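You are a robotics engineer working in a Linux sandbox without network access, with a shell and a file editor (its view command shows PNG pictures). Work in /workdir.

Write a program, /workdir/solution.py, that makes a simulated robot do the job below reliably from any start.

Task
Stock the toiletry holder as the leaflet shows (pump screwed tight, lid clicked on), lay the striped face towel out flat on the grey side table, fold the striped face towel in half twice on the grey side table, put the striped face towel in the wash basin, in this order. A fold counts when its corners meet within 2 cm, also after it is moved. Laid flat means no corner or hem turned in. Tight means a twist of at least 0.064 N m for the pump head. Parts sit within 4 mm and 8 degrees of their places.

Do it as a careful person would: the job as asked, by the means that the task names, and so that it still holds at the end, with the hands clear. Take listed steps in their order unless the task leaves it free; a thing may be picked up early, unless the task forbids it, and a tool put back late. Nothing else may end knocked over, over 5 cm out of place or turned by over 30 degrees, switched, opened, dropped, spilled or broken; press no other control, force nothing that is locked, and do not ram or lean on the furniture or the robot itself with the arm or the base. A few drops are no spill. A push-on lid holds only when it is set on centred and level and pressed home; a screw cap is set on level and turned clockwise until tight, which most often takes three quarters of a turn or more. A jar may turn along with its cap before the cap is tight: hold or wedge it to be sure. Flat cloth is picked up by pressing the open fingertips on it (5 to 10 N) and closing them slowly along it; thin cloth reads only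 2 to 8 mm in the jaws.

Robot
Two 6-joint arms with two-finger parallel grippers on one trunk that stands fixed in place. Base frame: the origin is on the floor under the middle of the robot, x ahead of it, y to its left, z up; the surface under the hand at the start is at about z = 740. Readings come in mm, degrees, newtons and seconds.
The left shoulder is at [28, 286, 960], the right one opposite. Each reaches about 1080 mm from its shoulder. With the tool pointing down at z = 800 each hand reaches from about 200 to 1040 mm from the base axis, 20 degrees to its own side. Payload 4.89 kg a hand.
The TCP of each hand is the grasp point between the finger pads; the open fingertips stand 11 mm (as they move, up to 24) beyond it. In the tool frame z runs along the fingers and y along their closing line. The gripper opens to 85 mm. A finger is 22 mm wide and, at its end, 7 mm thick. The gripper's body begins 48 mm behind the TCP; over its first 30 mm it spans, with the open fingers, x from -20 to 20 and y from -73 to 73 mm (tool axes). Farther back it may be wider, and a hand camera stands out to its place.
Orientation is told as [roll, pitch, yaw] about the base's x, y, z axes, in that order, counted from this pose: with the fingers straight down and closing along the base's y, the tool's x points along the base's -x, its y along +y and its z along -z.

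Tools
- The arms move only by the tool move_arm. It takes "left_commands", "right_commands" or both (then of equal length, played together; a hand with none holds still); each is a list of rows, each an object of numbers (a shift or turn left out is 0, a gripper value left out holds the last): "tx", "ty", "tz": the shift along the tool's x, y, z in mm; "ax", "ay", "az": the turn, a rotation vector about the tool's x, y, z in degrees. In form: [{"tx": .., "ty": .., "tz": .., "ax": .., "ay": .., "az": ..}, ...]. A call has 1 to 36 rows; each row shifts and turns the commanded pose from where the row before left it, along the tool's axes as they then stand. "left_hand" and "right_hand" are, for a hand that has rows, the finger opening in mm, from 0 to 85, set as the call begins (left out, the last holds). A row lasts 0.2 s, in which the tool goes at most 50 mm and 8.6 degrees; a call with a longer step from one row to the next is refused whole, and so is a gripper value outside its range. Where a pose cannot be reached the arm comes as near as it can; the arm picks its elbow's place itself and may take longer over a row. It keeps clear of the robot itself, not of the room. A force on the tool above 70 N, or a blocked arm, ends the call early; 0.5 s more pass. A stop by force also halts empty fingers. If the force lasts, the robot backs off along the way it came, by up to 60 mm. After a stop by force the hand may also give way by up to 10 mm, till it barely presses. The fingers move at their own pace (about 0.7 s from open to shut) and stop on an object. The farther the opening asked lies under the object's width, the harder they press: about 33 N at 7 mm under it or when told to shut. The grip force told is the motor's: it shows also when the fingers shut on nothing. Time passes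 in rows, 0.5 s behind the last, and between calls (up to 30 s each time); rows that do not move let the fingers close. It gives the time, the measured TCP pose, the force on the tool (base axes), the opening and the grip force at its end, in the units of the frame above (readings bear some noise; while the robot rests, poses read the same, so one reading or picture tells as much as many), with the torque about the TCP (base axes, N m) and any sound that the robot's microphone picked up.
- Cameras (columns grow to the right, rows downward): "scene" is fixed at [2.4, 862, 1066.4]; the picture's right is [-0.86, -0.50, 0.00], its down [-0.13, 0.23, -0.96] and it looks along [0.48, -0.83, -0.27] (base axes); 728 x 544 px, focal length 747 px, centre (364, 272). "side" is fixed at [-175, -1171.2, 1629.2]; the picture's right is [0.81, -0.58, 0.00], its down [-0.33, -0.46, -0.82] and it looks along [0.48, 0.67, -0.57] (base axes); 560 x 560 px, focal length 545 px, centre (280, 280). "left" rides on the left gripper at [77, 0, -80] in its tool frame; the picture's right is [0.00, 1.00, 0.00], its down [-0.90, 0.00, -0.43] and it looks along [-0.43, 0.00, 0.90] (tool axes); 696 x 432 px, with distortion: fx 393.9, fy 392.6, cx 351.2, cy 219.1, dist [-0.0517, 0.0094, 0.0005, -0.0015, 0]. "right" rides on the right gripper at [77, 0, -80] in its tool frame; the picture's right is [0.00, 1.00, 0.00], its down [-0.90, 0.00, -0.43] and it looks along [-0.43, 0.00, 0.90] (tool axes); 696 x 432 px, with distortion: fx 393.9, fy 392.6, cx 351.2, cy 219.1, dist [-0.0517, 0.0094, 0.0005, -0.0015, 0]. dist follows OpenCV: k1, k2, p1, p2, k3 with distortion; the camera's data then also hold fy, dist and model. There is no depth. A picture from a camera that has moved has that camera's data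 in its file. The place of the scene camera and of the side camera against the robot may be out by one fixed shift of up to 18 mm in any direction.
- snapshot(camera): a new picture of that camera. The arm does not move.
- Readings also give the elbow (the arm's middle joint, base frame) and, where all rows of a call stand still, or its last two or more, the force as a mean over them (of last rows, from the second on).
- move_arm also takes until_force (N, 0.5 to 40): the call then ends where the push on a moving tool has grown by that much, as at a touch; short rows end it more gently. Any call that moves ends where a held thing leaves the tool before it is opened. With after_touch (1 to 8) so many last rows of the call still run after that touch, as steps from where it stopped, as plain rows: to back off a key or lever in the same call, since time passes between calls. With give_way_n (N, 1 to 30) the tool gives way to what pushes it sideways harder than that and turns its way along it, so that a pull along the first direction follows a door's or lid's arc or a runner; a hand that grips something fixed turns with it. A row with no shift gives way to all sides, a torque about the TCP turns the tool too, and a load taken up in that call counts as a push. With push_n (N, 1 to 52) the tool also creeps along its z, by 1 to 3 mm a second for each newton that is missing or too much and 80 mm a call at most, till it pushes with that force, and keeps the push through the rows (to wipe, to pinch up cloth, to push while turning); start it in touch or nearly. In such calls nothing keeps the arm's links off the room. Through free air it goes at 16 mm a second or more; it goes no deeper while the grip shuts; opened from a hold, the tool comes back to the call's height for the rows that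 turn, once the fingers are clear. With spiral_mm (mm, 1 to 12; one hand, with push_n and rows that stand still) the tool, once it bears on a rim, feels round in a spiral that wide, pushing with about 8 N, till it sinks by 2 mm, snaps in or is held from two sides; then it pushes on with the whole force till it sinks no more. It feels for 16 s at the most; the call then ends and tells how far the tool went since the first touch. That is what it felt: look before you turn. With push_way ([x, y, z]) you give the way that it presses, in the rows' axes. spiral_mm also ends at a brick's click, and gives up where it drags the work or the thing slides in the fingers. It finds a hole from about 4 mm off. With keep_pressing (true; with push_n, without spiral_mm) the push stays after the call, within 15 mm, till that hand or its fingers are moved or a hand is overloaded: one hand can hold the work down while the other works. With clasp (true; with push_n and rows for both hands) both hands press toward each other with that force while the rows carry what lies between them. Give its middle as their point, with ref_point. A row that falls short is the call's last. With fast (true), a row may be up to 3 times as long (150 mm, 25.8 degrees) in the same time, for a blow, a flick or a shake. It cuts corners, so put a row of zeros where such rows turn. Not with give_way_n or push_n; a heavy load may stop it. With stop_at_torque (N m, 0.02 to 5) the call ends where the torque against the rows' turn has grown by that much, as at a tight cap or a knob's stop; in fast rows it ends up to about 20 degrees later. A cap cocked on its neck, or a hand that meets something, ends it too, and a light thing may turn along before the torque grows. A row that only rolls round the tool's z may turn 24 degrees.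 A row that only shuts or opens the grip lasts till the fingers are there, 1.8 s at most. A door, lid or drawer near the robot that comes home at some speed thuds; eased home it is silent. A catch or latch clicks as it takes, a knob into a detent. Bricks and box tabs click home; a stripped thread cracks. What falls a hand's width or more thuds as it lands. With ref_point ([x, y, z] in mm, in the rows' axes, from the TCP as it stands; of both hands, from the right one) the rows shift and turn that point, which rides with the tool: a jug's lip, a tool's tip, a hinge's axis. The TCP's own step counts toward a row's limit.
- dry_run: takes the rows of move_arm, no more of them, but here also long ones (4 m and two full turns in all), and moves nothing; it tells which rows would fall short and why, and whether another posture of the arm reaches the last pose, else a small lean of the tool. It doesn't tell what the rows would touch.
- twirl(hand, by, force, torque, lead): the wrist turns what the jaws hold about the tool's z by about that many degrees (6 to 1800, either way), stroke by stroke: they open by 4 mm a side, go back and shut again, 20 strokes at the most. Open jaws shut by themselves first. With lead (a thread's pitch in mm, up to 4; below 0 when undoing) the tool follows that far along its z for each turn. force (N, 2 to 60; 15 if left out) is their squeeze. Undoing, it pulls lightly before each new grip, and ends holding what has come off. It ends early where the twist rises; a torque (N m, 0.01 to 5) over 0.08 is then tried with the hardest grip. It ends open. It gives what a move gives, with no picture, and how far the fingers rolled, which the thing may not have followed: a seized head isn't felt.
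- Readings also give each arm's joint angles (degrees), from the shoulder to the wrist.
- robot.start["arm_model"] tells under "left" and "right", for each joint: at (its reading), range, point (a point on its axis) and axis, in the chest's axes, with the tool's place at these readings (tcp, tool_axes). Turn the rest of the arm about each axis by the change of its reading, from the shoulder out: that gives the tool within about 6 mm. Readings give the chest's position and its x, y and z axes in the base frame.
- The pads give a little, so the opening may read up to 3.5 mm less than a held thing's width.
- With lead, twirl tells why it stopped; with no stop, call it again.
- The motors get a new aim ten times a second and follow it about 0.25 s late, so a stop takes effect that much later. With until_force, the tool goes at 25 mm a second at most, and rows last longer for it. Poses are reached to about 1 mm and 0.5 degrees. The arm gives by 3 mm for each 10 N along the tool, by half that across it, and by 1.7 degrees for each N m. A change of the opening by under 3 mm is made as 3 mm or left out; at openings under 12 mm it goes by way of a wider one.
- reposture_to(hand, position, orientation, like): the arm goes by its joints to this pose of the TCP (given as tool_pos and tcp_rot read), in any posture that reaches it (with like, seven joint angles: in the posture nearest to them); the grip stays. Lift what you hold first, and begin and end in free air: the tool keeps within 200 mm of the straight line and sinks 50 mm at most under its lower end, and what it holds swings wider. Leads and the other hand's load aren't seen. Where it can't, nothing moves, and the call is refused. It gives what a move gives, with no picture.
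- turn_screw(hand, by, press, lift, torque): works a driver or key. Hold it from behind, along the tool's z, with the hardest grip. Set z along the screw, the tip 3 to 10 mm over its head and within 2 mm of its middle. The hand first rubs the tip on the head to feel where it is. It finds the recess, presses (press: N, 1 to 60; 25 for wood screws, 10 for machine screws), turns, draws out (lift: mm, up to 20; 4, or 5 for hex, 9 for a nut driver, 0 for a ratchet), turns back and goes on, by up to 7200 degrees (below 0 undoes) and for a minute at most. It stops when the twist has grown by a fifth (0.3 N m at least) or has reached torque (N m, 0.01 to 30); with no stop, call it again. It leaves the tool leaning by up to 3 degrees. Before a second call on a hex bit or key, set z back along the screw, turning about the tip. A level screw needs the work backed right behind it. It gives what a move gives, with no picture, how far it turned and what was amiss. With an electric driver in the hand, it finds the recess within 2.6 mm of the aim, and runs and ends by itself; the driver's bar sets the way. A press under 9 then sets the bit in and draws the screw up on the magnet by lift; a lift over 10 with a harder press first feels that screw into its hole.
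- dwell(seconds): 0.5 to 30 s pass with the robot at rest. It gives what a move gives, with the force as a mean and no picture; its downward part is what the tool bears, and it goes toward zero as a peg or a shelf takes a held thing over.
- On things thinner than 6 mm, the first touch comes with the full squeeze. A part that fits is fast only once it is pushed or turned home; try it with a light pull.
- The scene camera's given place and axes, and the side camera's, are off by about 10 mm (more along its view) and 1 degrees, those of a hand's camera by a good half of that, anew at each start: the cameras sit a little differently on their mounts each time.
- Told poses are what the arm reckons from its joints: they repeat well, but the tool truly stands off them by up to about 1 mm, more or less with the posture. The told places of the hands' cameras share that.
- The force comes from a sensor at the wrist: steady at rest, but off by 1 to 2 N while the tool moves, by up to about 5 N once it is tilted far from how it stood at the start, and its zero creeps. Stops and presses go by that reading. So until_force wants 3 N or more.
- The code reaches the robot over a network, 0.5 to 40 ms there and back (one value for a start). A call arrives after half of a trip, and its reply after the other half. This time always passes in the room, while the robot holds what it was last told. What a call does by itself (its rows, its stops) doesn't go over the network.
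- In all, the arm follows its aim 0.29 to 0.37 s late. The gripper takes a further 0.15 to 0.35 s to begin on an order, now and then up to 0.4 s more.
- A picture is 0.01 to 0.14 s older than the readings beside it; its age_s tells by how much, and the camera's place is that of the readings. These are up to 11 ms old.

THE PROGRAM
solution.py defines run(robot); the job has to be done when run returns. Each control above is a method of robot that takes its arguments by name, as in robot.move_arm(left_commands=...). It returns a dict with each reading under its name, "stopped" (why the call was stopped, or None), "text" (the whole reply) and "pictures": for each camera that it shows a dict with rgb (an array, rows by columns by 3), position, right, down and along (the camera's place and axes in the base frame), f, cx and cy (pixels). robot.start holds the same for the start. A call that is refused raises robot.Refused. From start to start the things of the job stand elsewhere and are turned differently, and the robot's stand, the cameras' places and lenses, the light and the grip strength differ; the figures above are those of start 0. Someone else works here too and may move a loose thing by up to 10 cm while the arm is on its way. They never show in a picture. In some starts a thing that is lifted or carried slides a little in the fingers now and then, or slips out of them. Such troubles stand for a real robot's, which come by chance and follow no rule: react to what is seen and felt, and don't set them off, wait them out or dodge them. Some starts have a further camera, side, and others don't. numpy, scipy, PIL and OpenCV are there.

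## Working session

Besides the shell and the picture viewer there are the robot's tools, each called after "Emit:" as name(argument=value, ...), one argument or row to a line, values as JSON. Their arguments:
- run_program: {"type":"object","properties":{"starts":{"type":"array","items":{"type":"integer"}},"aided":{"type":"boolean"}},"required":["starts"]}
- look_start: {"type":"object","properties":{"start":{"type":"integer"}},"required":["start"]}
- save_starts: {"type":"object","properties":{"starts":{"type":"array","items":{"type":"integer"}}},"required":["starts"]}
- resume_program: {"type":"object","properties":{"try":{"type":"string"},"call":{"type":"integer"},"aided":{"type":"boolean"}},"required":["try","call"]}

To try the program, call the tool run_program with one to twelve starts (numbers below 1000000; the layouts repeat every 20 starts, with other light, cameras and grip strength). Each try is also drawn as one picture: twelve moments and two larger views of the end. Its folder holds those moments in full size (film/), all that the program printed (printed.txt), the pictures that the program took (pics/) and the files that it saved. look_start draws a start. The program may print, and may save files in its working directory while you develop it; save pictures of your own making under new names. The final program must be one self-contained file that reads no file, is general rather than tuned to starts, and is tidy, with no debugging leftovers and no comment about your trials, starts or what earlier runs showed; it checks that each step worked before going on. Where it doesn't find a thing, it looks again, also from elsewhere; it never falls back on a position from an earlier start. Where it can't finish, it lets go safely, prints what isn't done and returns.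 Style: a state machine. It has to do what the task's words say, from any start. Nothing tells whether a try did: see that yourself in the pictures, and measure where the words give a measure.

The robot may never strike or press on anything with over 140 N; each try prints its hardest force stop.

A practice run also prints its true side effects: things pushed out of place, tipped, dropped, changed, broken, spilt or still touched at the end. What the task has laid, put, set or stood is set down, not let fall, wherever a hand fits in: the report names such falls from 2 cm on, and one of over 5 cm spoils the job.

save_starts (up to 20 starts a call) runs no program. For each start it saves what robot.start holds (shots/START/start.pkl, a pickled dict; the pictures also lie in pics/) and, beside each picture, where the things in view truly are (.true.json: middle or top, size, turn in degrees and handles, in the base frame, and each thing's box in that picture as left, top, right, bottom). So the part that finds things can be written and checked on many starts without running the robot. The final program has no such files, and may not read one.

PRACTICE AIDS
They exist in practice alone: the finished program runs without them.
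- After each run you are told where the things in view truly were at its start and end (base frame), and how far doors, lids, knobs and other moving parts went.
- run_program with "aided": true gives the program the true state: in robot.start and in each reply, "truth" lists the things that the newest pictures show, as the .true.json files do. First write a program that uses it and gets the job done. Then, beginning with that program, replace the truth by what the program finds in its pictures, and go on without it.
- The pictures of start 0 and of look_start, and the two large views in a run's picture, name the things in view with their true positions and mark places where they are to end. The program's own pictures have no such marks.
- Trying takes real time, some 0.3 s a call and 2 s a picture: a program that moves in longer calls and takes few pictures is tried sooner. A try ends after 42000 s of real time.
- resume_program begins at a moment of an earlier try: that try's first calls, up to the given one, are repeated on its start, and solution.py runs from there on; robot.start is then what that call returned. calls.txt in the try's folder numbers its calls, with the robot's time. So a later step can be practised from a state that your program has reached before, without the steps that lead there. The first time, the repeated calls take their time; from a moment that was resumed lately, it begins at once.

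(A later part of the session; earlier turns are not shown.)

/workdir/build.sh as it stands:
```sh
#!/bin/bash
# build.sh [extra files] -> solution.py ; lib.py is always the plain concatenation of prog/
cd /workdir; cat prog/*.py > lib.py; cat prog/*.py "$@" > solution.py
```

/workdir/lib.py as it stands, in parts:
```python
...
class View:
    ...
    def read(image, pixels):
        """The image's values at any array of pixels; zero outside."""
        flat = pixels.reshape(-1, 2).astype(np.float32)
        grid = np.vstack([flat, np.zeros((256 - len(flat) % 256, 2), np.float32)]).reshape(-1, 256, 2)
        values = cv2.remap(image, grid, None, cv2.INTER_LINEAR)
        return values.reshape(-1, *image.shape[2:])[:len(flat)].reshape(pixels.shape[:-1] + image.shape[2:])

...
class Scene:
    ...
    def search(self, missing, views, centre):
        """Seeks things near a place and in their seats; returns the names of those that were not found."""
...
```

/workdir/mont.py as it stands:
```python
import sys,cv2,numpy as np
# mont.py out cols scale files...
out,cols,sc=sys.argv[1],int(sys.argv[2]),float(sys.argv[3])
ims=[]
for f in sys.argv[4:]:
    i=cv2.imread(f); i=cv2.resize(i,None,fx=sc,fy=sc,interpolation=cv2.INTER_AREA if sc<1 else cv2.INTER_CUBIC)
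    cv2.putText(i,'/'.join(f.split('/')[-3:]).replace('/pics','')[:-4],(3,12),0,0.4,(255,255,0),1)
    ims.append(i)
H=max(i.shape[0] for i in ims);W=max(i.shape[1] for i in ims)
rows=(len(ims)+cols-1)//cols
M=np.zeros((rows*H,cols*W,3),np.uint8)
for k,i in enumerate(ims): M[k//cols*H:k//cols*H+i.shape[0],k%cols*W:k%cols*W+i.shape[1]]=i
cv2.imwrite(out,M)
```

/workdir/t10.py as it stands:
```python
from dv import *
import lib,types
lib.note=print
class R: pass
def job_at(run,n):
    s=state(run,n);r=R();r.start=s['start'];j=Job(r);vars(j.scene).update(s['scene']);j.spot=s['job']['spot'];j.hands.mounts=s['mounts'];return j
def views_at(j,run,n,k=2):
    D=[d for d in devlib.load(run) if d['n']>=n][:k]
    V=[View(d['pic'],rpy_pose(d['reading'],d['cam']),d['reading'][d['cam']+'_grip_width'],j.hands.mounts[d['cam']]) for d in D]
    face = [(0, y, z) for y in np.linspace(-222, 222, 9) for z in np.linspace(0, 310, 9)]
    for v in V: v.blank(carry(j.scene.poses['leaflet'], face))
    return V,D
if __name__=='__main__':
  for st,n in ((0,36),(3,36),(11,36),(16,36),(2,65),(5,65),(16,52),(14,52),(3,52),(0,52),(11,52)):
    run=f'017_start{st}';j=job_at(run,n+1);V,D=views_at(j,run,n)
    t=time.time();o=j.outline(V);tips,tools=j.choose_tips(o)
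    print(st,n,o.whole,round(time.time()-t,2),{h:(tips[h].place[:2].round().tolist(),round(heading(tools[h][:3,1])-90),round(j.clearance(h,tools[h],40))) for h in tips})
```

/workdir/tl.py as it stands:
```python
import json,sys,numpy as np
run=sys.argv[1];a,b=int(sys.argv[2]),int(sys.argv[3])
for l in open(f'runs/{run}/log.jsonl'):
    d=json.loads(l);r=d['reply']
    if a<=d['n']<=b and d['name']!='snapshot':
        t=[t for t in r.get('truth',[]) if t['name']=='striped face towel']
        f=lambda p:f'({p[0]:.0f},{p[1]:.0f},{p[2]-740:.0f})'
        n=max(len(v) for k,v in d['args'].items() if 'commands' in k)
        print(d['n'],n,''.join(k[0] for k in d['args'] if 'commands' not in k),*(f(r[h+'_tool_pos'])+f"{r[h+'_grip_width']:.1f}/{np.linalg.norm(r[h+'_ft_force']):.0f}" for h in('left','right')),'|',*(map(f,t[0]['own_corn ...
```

```bash
cd /workdir; P=runs/018_start3/pics; ls $P | grep png | tr '\n' ' '; python3 mont.py v/a.png 3 0.9 $P/173_left.png $P/174_right.png $P/186_left.png $P/196_left.png $P/204_left.png $P/205_right.png $P/209_right.png $P/221_right.png $P/223_right.png; python3 tl.py 018_start3 131 190
```

```text
000_left.png 000_right.png 000_scene.png 000_side.png 005_left.png 007_left.png 009_left.png 012_left.png 014_left.png 016_left.png 019_left.png 021_left.png 025_right.png 027_right.png 030_right.png 032_right.png 034_right.png 043_left.png 044_right.png 047_left.png 048_right.png 065_left.png 066_right.png 068_left.png 069_right.png 072_left.png 073_right.png 089_left.png 090_right.png 092_left.png 093_right.png 109_left.png 110_right.png 112_left.png 113_right.png 116_left.png 117_right.png 132_left.png 133_right.png 135_left.png 136_right.png 138_left.png 139_right.png 155_left.png 156_right.png 158_left.png 159_right.png 161_left.png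 162_right.png 173_left.png 174_right.png 183_left.png 184_right.png 186_left.png 196_left.png 204_left.png 205_right.png 207_right.png 209_right.png 216_scene.png 221_right.png 223_right.png 231_right.png 132 6 flr (587,-13,328)85.3/1 (587,-272,328)84.8/2 | (392,60,8) (386,-348,14) (657,-354,3) (666,62,3) 
135 6 flr (653,47,152)44.3/1 (645,-339,152)44.0/0 | (392,60,8) (386,-348,14) (657,-354,3) (666,62,3) 
138 2  (652,46,68)44.3/1 (643,-339,68)44.0/1 | (392,60,8) (386,-348,14) (657,-354,3) (666,62,3) 
139 9 u (652,46,26)44.3/2 (645,-341,26)44.0/2 | (392,60,8) (386,-348,14) (657,-354,3) (667,61,3) row 9 (left hand): the force on the tool change
140 1 u (652,46,26)44.3/2 (643,-339,26)44.0/3 | (392,60,8) (386,-348,14) (655,-354,3) (667,61,3) 
141 3 p (652,46,25)44.8/7 (644,-340,25)44.3/5 | (392,60,8) (386,-348,14) (655,-354,3) (667,61,3) 
142 1 plr (652,45,27)5.7/7 (644,-340,27)4.1/7 | (412,63,8) (400,-348,14) (644,-354,3) (654,60,3) 
143 2  (635,46,57)5.7/1 (628,-340,58)4.1/1 | (412,63,8) (400,-348,14) (629,-353,33) (637,60,33) 
144 3  (594,45,106)5.7/0 (586,-340,107)4.1/1 | (412,63,8) (400,-348,14) (588,-353,82) (598,59,83) 
145 3  (535,46,123)5.7/1 (529,-338,122)4.1/1 | (412,63,8) (400,-348,14) (533,-352,98) (541,61,99) 
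146 3  (471,46,78)5.7/1 (464,-338,78)4.1/1 | (412,63,8) (400,-348,14) (471,-352,55) (479,61,55) 
149 3  (445,50,52)5.7/1 (433,-341,53)4.1/2 | (412,63,8) (400,-348,14) (441,-354,30) (454,64,30) 
150 2  (430,50,42)5.7/2 (418,-341,41)4.1/2 | (408,60,8) (396,-347,14) (427,-355,18) (439,64,20) 
151 1 lr (430,50,41)23.5/1 (418,-341,40)24.0/1 | (408,60,8) (396,-347,14) (436,-346,20) (445,47,26) 
152 5  (431,50,111)23.5/2 (418,-341,111)24.0/1 | (407,61,4) (394,-348,9) (391,-352,17) (403,62,14) 
153 2  (430,49,160)23.5/1 (418,-341,111)24.0/1 | (407,61,4) (394,-348,9) (391,-352,17) (403,62,14) 
154 2  (430,49,160)23.5/1 (418,-342,160)24.0/1 | (407,61,4) (394,-348,9) (391,-352,17) (403,62,14) 
155 10 flr (514,-12,248)85.3/1 (516,-272,248)85.3/1 | (407,61,4) (394,-348,9) (391,-352,17) (403,62,14) 
158 6 frl (463,47,151)50.5/0 (419,-520,360)50.5/1 | (407,61,4) (394,-348,9) (391,-352,17) (403,62,14) 
160 2  (466,44,66)50.5/1 (419,-520,360)50.5/1 | (407,61,4) (394,-348,9) (391,-352,17) (403,62,14) 
161 9 u (466,44,27)50.5/3 (419,-520,360)50.5/1 | (408,60,4) (394,-348,9) (391,-352,17) (403,62,14) row 9 (left hand): the force on the tool change
162 3 p (466,44,26)50.5/5 (419,-520,360)50.5/1 | (408,60,4) (394,-348,9) (391,-352,17) (403,62,14) 
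163 1 pl (466,45,30)8.1/8 (419,-520,360)50.5/1 | (420,71,10) (394,-327,9) (391,-331,17) (417,76,17) 
164 2  (464,18,77)8.1/1 (419,-520,360)50.5/1 | (415,43,59) (394,-327,9) (391,-331,17) (412,47,66) 
165 4  (463,-48,151)7.6/1 (419,-520,360)50.5/0 | (410,-27,132) (394,-327,9) (391,-331,17) (409,-20,138) 
166 4  (460,-140,172)7.6/0 (419,-520,360)50.5/1 | (407,-118,155) (394,-327,9) (391,-331,17) (406,-112,163) 
167 5  (456,-244,106)7.6/1 (419,-520,360)50.5/0 | (404,-220,91) (394,-327,9) (391,-331,17) (402,-215,100) 
169 5  (456,-292,68)7.6/0 (419,-520,360)50.5/1 | (405,-267,57) (394,-327,9) (391,-331,17) (403,-263,66) 
170 3  (455,-317,51)7.6/0 (419,-520,360)50.5/1 | (405,-292,43) (393,-332,6) (390,-335,13) (402,-290,52) 
171 1 l (455,-317,51)30.5/0 (419,-520,360)50.5/1 | (399,-331,41) (393,-331,6) (390,-335,12) (398,-348,46) 
172 5  (455,-317,121)30.5/0 (419,-520,360)50.5/1 | (397,-340,22) (393,-332,3) (390,-335,9) (395,-358,5) 
173 1  (454,-315,130)30.5/1 (419,-520,360)50.5/1 | (397,-340,22) (393,-332,3) (390,-335,9) (395,-358,5) 
174 6 flr (515,-162,248)84.8/1 (515,-422,248)85.3/1 | (397,-340,22) (393,-332,3) (390,-335,9) (395,-358,5) 
177 6 fr (515,-162,248)84.8/1 (553,-511,303)85.3/1 | (397,-340,22) (393,-332,3) (390,-335,9) (395,-358,5) 
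179 10 flr (450,380,338)50.0/1 (464,-146,152)50.5/0 | (397,-340,22) (393,-332,3) (390,-335,9) (395,-358,5) 
181 2  (450,380,338)50.0/0 (471,-148,67)50.5/1 | (397,-340,22) (393,-332,3) (390,-335,9) (395,-358,5) 
182 9 u (450,380,338)50.0/1 (471,-148,34)50.5/3 | (397,-340,22) (393,-331,3) (390,-335,9) (395,-357,5) row 9 (right hand): the force on the tool chang
183 3 p (450,380,338)50.0/0 (471,-148,32)50.8/5 | (397,-340,22) (393,-331,3) (390,-335,9) (395,-357,5) 
184 1 pr (450,380,338)50.0/1 (473,-149,36)8.1/10 | (398,-321,22) (395,-316,3) (392,-319,9) (398,-342,5) 
185 30  (450,380,338)50.0/0 (393,-508,247)7.3/1 | (378,-453,44) (397,-474,17) (387,-453,26) (388,-493,10) 
187 18  (450,380,338)50.0/1 (623,-512,46)7.3/3 | (441,-443,20) (441,-463,8) (443,-440,14) (421,-481,7) 
188 1 r (450,380,338)50.0/1 (623,-512,45)36.5/1 | (436,-443,20) (436,-463,8) (438,-440,14) (416,-481,7) 
189 5  (450,380,338)50.0/1 (623,-512,115)36.5/1 | (436,-443,20) (436,-463,8) (438,-440,14) (416,-481,7) 
190 6 fr (450,380,338)50.0/1 (529,-550,203)85.3/1 | (436,-443,20) (436,-463,8) (438,-440,14) (416,-481,7) 
```

View /workdir/v/a.png

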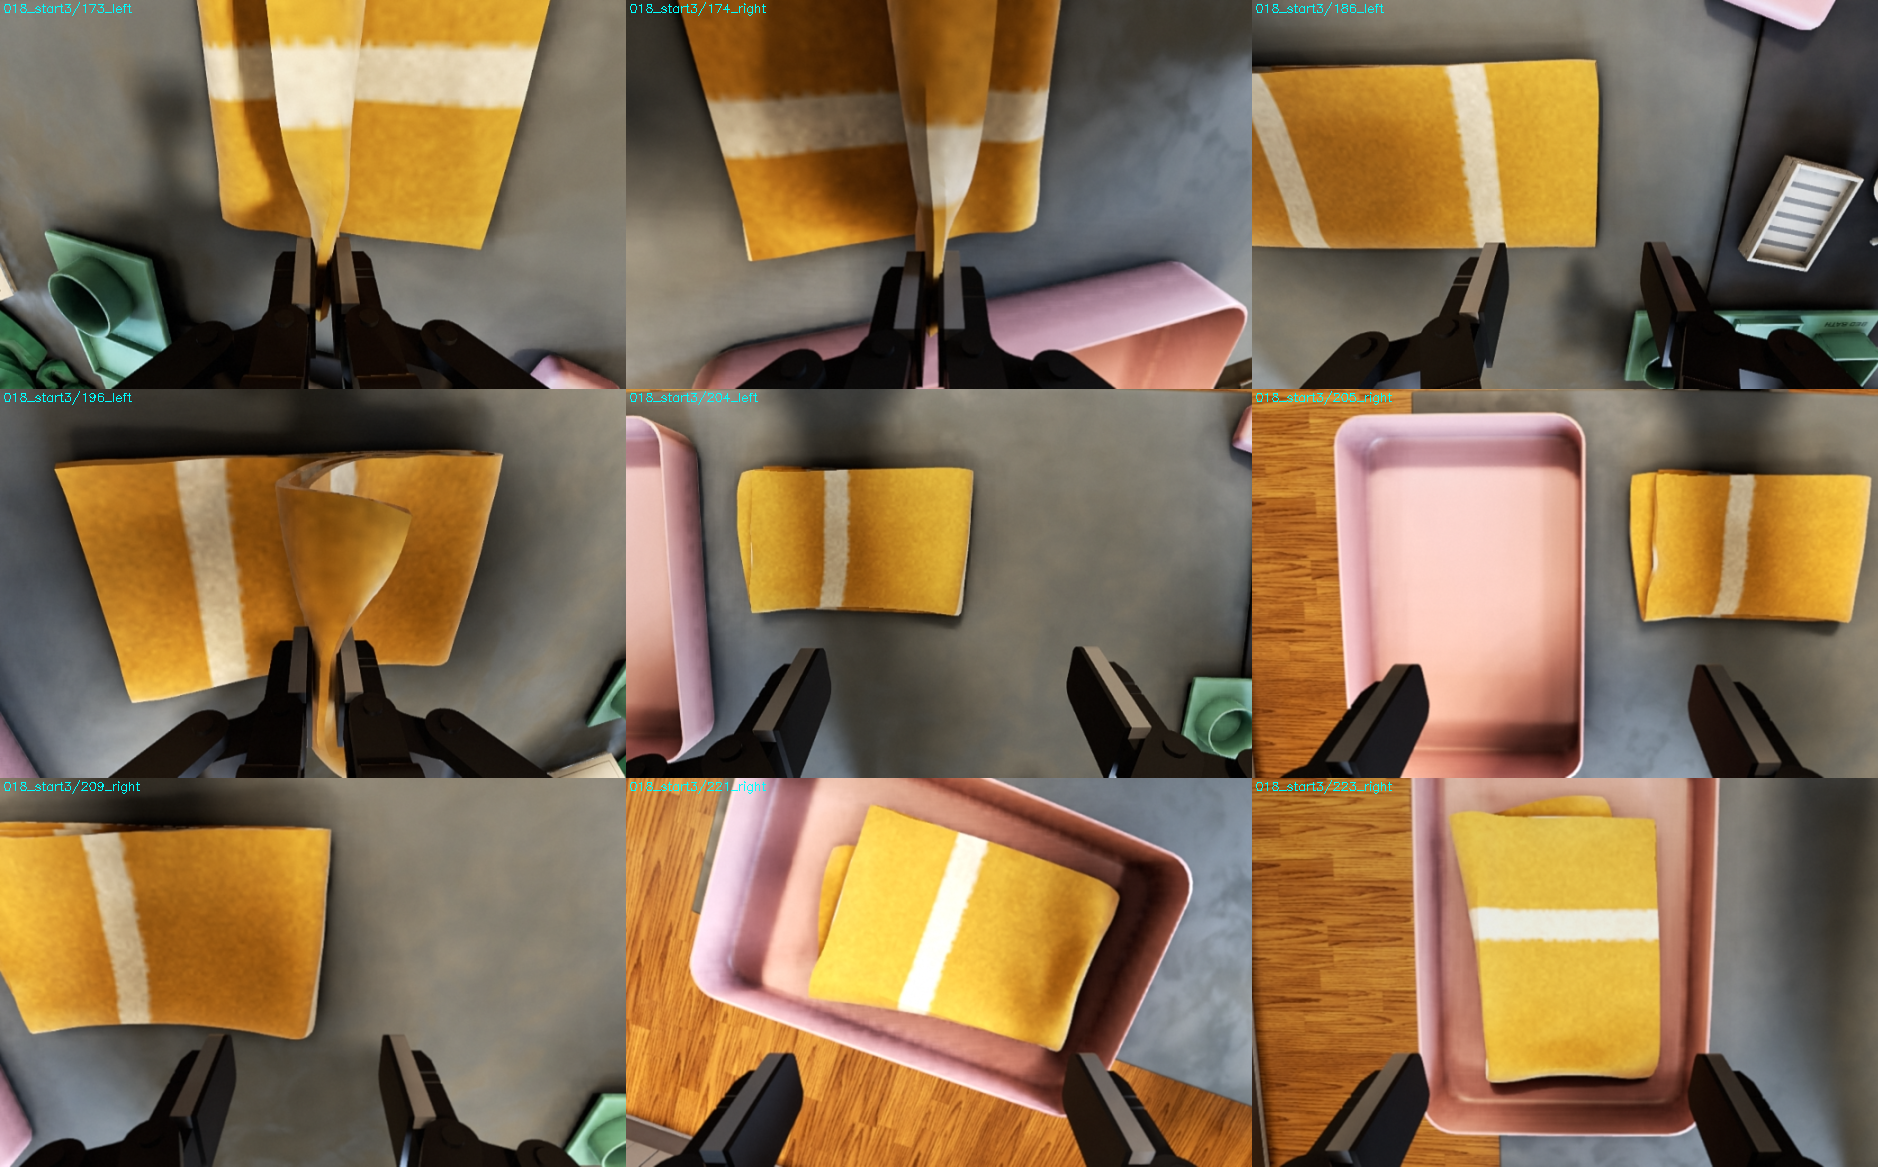

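```bash
cd /workdir; export OMP_NUM_THREADS=1 OPENBLAS_NUM_THREADS=1; ./build.sh dev_tail.py x.py; python3 t8.py 018 3:0:2 0:1:2 1:1:2 2:1:2 4:1:2 5:1:2 7:1:2 8:1:2 11:1:2 14:1:2 16:1:2 17:1:2 3:2:4 14:2:3
```

```text
(no output)
```

View /workdir/v/a.png

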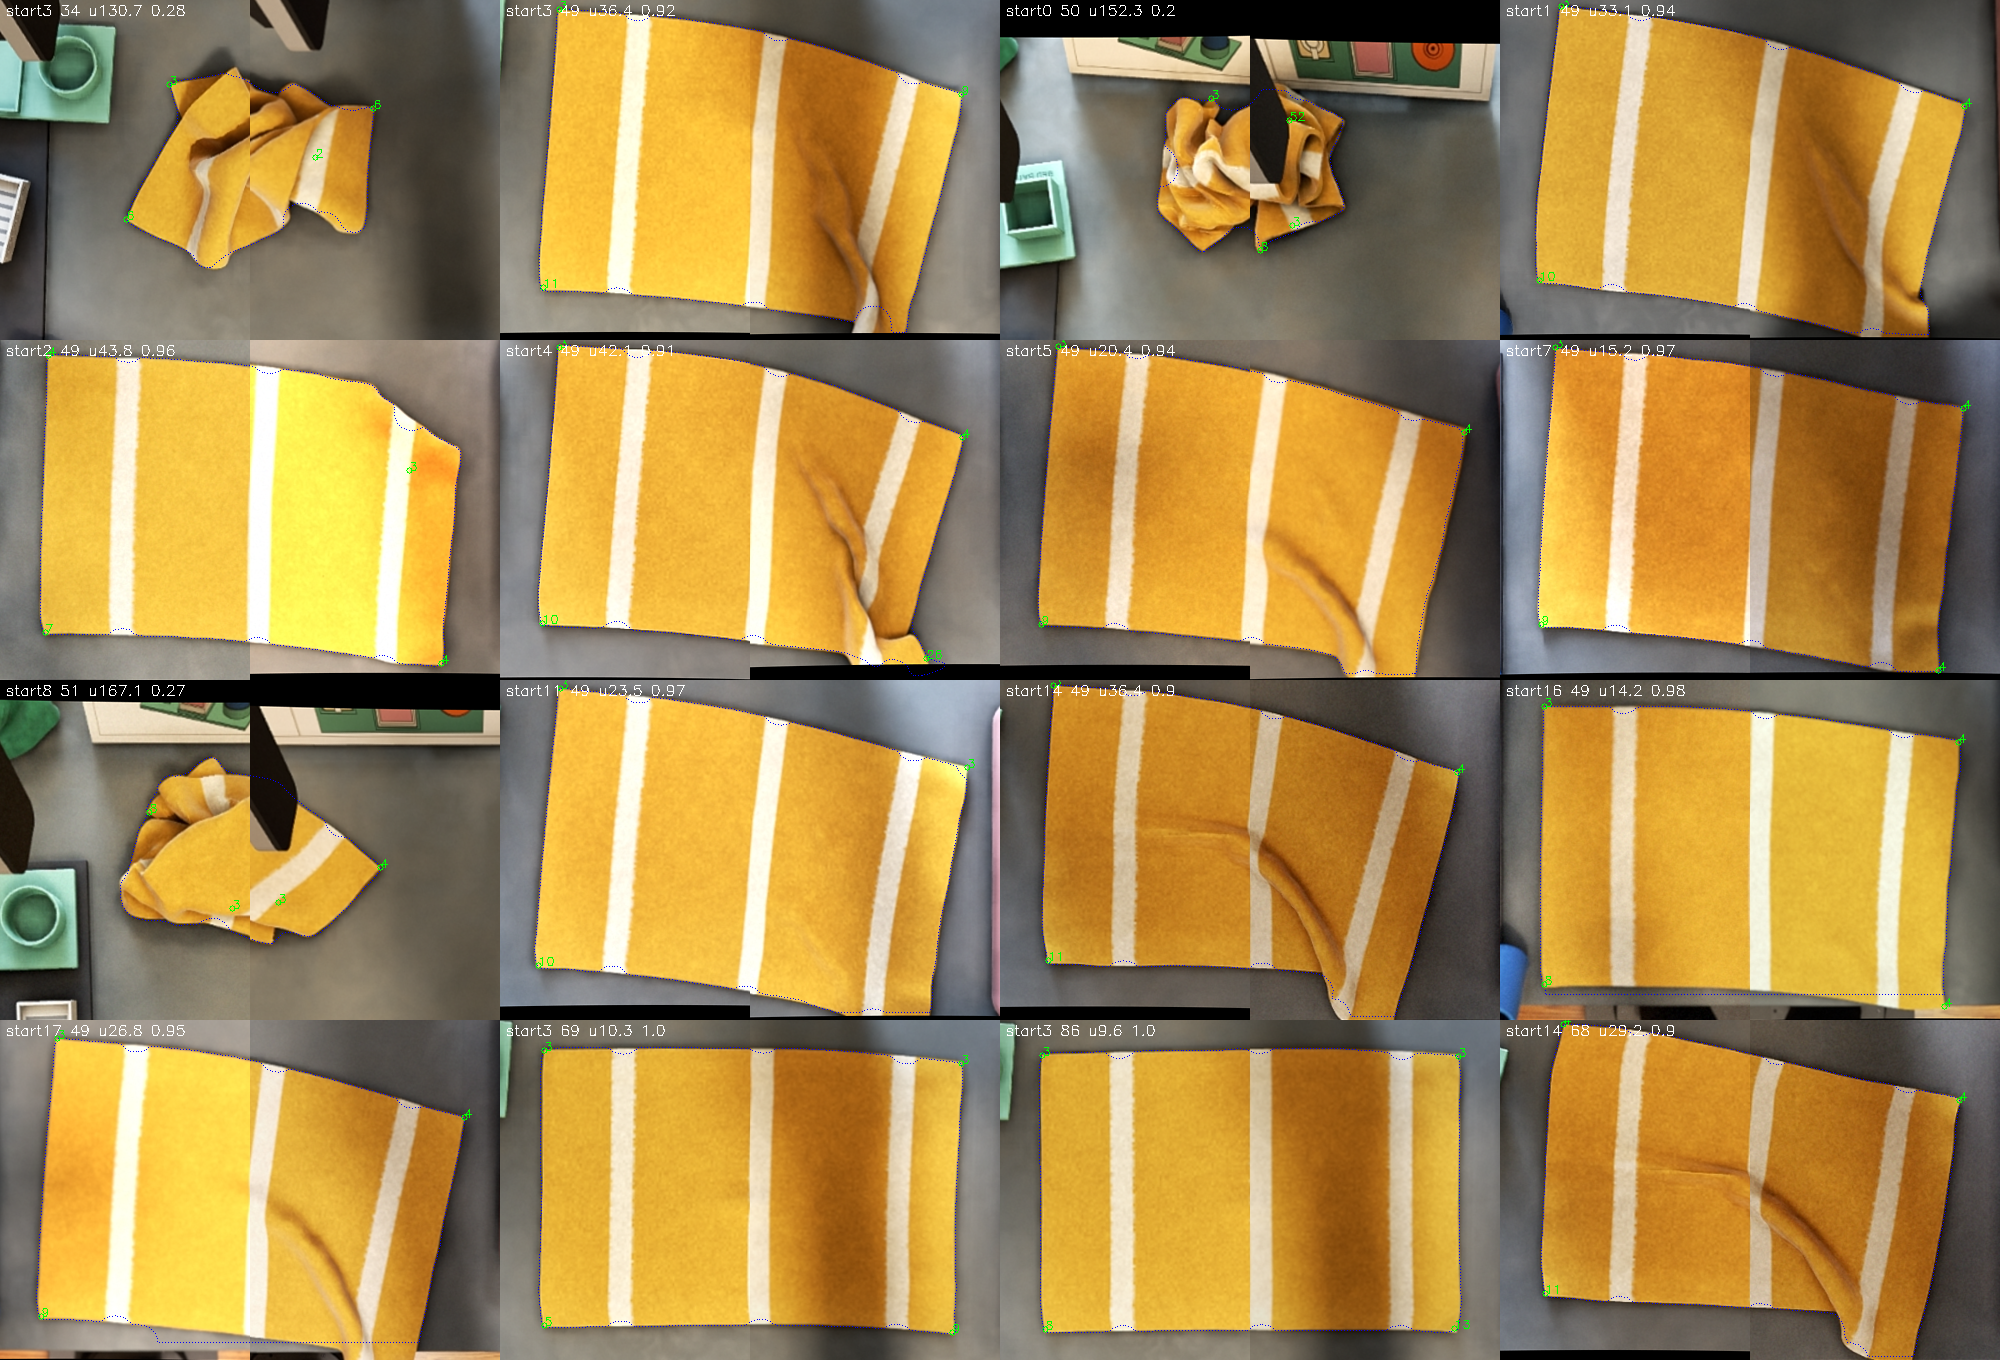

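```bash
cd /workdir; export OMP_NUM_THREADS=1 OPENBLAS_NUM_THREADS=1
for s in 4 14; do grep -n "== fold\|== stow\|== finish\|mate\|let go\|pinched" runs/018_start$s/notes.txt | tail -13; done; python3 - <<'E'
import re,subprocess
for s in (4,14):
    n=[int(m[1]) for m in re.finditer(r'== (?:fold_long|finish) \w+ (\d+)',open(f'runs/018_start{s}/notes.txt').read())]
    o=subprocess.run(['python3','tl.py',f'018_start{s}',str(n[-2]),str(n[-1])],capture_output=True,text=True).stdout.splitlines()
    for i,l in enumerate(o):
        if ' 1 pl' in l or ' 1 pr' in l or re.search(r' 1 (l|r|lr) ',l): print(o[i-1][:150]);print(l[:150]);print(o[i+1][:150])
    print()
E
cat prog/30_table.py | sed -n 1,133p | grep -n "def \|^[A-Z]"; grep -n "def \|^[A-Z]" prog/10_shapes.py prog/50_plan.py
```

```text
56:== fold_long bottle 105 158.7
61:  pinched [(4.7, [0.1, -0.3, 4.9]), (4.7, [-0.5, -0.0, 4.0])]
62:  mate left [437.87 100.52] [15.38  4.48]
63:  mate right [ 438.82 -314.59] [13.68 -3.05]
64:  let go [(4.7, [481.8, 88.9, 779.0], [0.0, -0.6, 1.3]), (4.4, [480.8, -301.7, 778.8], [0.9, 0.1, 0.4])]
65:== fold_short bottle 125 180.0
69:  pinched [(5.7, [0.9, -0.5, 3.9])]
70:  mate left [ 442.78 -319.  ] [10.06  5.62]
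71:  let go [(4.7, [517.3, -292.9, 789.3], [0.1, 0.6, 1.1])]
72:== stow bottle 145 204.5
76:  pinched [(12.5, [1.5, -0.8, 2.5])]
77:  let go [(8.8, [754.2, -480.9, 786.8], [-1.4, -0.4, 3.3])]
78:== finish bottle 162 232.6
76:== fold_long bottle 142 214.9
81:  pinched [(4.4, [0.1, -0.3, 2.4]), (4.0, [0.3, -0.3, 2.2])]
82:  mate left [438.54 156.04] [17.97 11.22]
83:  mate right [ 438.25 -249.14] [17.13 -6.09]
84:  let go [(4.0, [473.4, 152.6, 780.7], [0.0, -5.2, -0.6]), (4.0, [472.1, -239.5, 781.3], [0.9, 4.3, 0.1])]
85:== fold_short bottle 162 240.8
89:  pinched [(10.4, [1.0, -0.9, 1.2])]
90:  mate left [ 438.7  -250.12] [ 4.98 13.91]
91:  let go [(10.0, [507.7, -210.4, 794.9], [0.7, -0.2, 0.6])]
92:== stow bottle 182 267.3
96:  pinched [(8.0, [1.2, 0.5, 9.6])]
97:  let go [(7.6, [678.0, -415.1, 786.4], [-0.6, 0.2, 1.6])]
98:== finish bottle 199 296.8
114 3 p (702,89,26)40.0/6 (700,-298,25)40.3/6 | (717,103,3) (713,-312,3) (442,-311,8) (442,98,11) 
115 1 plr (702,88,28)4.7/7 (699,-298,27)4.7/7 | (702,102,3) (700,-312,3) (457,-312,8) (458,100,11) 
116 2  (685,88,52)4.7/1 (683,-298,52)4.4/0 | (686,103,27) (684,-312,28) (456,-312,8) (457,100,11) 
123 2  (482,89,39)4.7/1 (481,-302,39)4.4/1 | (482,103,14) (481,-315,15) (448,-310,7) (445,96,11) 
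124 1 lr (481,89,39)23.7/1 (481,-302,39)23.7/1 | (489,96,18) (489,-306,17) (448,-310,8) (445,96,11) 
125 5  (481,89,109)23.7/1 (481,-302,109)23.7/1 | (445,101,13) (448,-314,19) (448,-311,6) (444,97,7) 
135 3 p (509,96,28)36.9/4 (419,-519,361)35.9/0 | (445,101,13) (448,-314,19) (448,-311,6) (444,97,7) 
136 1 pl (509,95,30)5.7/8 (419,-519,361)35.9/0 | (453,110,17) (451,-304,19) (450,-301,6) (454,106,9) 
137 2  (509,69,76)4.7/0 (419,-519,360)35.9/0 | (453,83,68) (451,-304,19) (450,-301,6) (444,78,48) 
143 3  (517,-293,49)4.7/1 (419,-520,360)35.9/1 | (460,-305,43) (450,-315,17) (451,-312,5) (451,-293,23) 
144 1 l (517,-293,49)23.7/1 (419,-520,360)35.9/0 | (459,-318,30) (449,-315,15) (451,-312,5) (451,-293,21) 
145 5  (517,-293,119)23.7/0 (419,-520,360)35.9/0 | (458,-322,15) (449,-315,12) (451,-312,5) (451,-293,21) 
156 3 p (451,380,340)50.4/1 (522,-109,27)51.2/9 | (458,-322,15) (449,-315,12) (451,-312,5) (451,-293,21) 
157 1 pr (451,380,340)50.4/1 (523,-110,31)12.5/11 | (462,-308,15) (452,-301,13) (454,-298,5) (454,-279,21) 
158 30  (451,380,340)50.4/1 (524,-484,242)8.3/0 | (509,-427,21) (510,-413,25) (526,-411,23) (503,-407,58) 
160 17  (451,380,340)50.4/1 (754,-481,47)8.8/4 | (561,-426,17) (569,-410,14) (584,-410,9) (594,-402,18) 
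161 1 r (451,380,340)50.4/1 (754,-481,46)35.6/1 | (557,-426,17) (565,-410,14) (581,-409,9) (590,-402,18) 
162 5  (451,380,340)50.4/1 (755,-481,116)35.6/1 | (558,-426,17) (565,-410,14) (581,-409,9) (590,-402,18) 

151 3 p (700,142,23)44.8/10 (697,-239,24)44.4/6 | (711,161,4) (709,-256,4) (442,-246,10) (443,153,13) 
152 1 plr (699,141,27)4.4/7 (697,-239,26)4.0/8 | (699,160,4) (696,-252,4) (458,-251,10) (460,160,13) 
153 2  (683,141,51)4.4/1 (681,-239,54)4.0/0 | (685,160,29) (682,-252,31) (458,-251,10) (460,160,13) 
160 2  (473,153,41)4.0/5 (472,-240,41)4.0/4 | (483,171,19) (480,-253,20) (458,-251,10) (447,157,13) 
161 1 lr (473,153,40)24.0/1 (472,-240,41)24.0/0 | (490,163,22) (487,-235,27) (458,-250,10) (447,157,13) 
162 5  (474,154,110)24.0/1 (472,-240,111)24.0/1 | (444,169,11) (443,-246,17) (457,-251,3) (446,159,5) 
172 3 p (509,158,25)50.8/9 (418,-520,360)50.4/0 | (444,169,12) (443,-246,17) (457,-251,3) (446,158,6) 
173 1 pl (510,158,28)10.4/10 (419,-520,360)50.4/0 | (460,178,34) (445,-229,17) (459,-234,3) (458,174,17) 
174 2  (509,132,72)10.0/1 (419,-520,360)50.4/1 | (452,142,76) (445,-229,17) (459,-234,3) (453,144,56) 
180 2  (508,-210,55)10.0/1 (419,-520,360)50.4/0 | (448,-219,53) (444,-231,15) (459,-236,3) (451,-214,36) 
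181 1 l (508,-210,55)30.0/1 (419,-520,360)50.4/0 | (449,-238,38) (443,-231,14) (459,-236,3) (452,-220,28) 
182 5  (508,-210,125)30.0/0 (419,-520,360)50.4/0 | (449,-246,14) (442,-231,8) (459,-236,3) (450,-222,20) 
193 3 p (450,381,340)60.4/1 (519,-44,27)60.4/4 | (449,-246,14) (442,-231,8) (459,-236,3) (450,-222,20) 
194 1 pr (450,381,340)60.4/1 (520,-43,34)8.0/9 | (452,-234,15) (445,-219,8) (461,-223,3) (453,-209,20) 
195 30  (450,380,340)60.4/1 (449,-414,245)7.6/1 | (437,-373,22) (442,-350,25) (452,-353,23) (434,-350,61) 
197 17  (450,381,340)60.4/1 (678,-415,46)7.6/2 | (482,-372,18) (487,-348,15) (498,-350,8) (512,-347,20) 
198 1 r (450,381,340)60.4/1 (678,-415,45)36.4/1 | (473,-371,18) (479,-347,15) (490,-349,8) (503,-346,20) 
199 5  (450,381,340)60.4/1 (678,-415,115)36.4/1 | (473,-371,18) (479,-347,15) (490,-349,8) (503,-346,20) 

6:TABLE_SIZE = vec(690, 990)
7:LEAFLET_WIDTH = 420.0
9:GREY = [((0, 0, 25), (180, 80, 255))]
10:DULL = [((0, 0, 0), (180, 100, 200))]
11:PINK = [((150, 35, 70), (180, 170, 255)), ((0, 35, 70), (8, 170, 255))]
12:GREEN = [((55, 120, 20), (92, 255, 170))]
13:YELLOW = [((13, 125, 60), (30, 255, 255))]
15:MAP_CELL = 2.5
16:MAP_POINTS = np.stack(np.meshgrid(np.arange(100, 1150, MAP_CELL), np.arange(-750, 750, MAP_CELL), [0.0],
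20:def map_of(views, height, feature, points=MAP_POINTS):
31:def brightness(view):
35:def coloured(ranges):
39:def within(pose, half_sizes):
44:def match_outline(plan, points, normals, yaws, allowed, height):
50:    def window(offset):
65:def find_table(views):
70:def board_guesses(views, table):
83:def find_board(views, table, others):
93:def find_basin(views, table):
104:def find_leaflet(views, table):
115:def find_heap(views, table, ranges):
126:def surroundings(table, board, heaps):
prog/10_shapes.py:6:def block(length, width, low, high, x=0.0, y=0.0, corner=0.0, wall=0.0, soft=0.0):
prog/10_shapes.py:11:def drum(diameter, low, high, **more):
prog/10_shapes.py:15:def prism_distance(prisms, points):
prog/10_shapes.py:20:    def outside(a, b, radius):
prog/10_shapes.py:29:def ring(hx, hy, corner, step):
prog/10_shapes.py:48:    def __init__(self, *prisms, step=2.5):
prog/10_shapes.py:55:    def distance(self, points):
prog/10_shapes.py:59:    def wires(self):
prog/10_shapes.py:72:    def outline(self, eye):
prog/10_shapes.py:86:    def shell(self, gap, count):
prog/10_shapes.py:95:    def __init__(self, placed):
prog/10_shapes.py:100:    def local(self, points):
prog/10_shapes.py:103:    def gaps(self, points):
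prog/10_shapes.py:111:    def hide(self, points, eye):
prog/10_shapes.py:127:def finger_reach(opening):
prog/10_shapes.py:132:def hand_shape(opening, camera=True):
prog/50_plan.py:8:Seat = collections.namedtuple('Seat', 'parent offset depth turns travel')
prog/50_plan.py:9:ANY_TURN = range(0, 360, 15)
prog/50_plan.py:10:SEATS = {
prog/50_plan.py:21:Hold = collections.namedtuple('Hold', 'height width yaws pitches bites')
prog/50_plan.py:22:SLIGHT = (0, 10, -10, 20, -20, 30, -30)
prog/50_plan.py:23:STEEP = (0, 15, -15, 30, -30, 45, -45, 55, -55, 65, -65)
prog/50_plan.py:24:ACROSS = (90, -90, 75, -75, 105, -105)
prog/50_plan.py:25:HOLDS = {
prog/50_plan.py:35:SHIFTING_HOLDS = {
prog/50_plan.py:45:Grasp = collections.namedtuple('Grasp', 'cost tool width opening')
prog/50_plan.py:47:BACK_OFF = 55.0
prog/50_plan.py:48:STARTING_TURN = 30.0  # the pump is turned so far on to its thread before it is let go
prog/50_plan.py:52:def hand_points(opening):
prog/50_plan.py:62:def crowding(bodies, poses, opening):
prog/50_plan.py:68:def backed(tool, distance):
prog/50_plan.py:72:def raised(pose, height):
prog/50_plan.py:76:def lean(tool):
prog/50_plan.py:80:def pose_cost(arm, bodies, tool, width, opening):
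prog/50_plan.py:90:def grasps_on(name, pose, holds):
prog/50_plan.py:102:def seat_poses(name, parent):
prog/50_plan.py:106:def picks_of(arm, bodies, name, pose, holds, shunned=()):
prog/50_plan.py:108:    def least(grasp):
prog/50_plan.py:119:def plan_move(arm, bodies, pose, picks, goals, twist=0.0):
prog/50_plan.py:140:def handy_places(bodies, name, pose, board):
```

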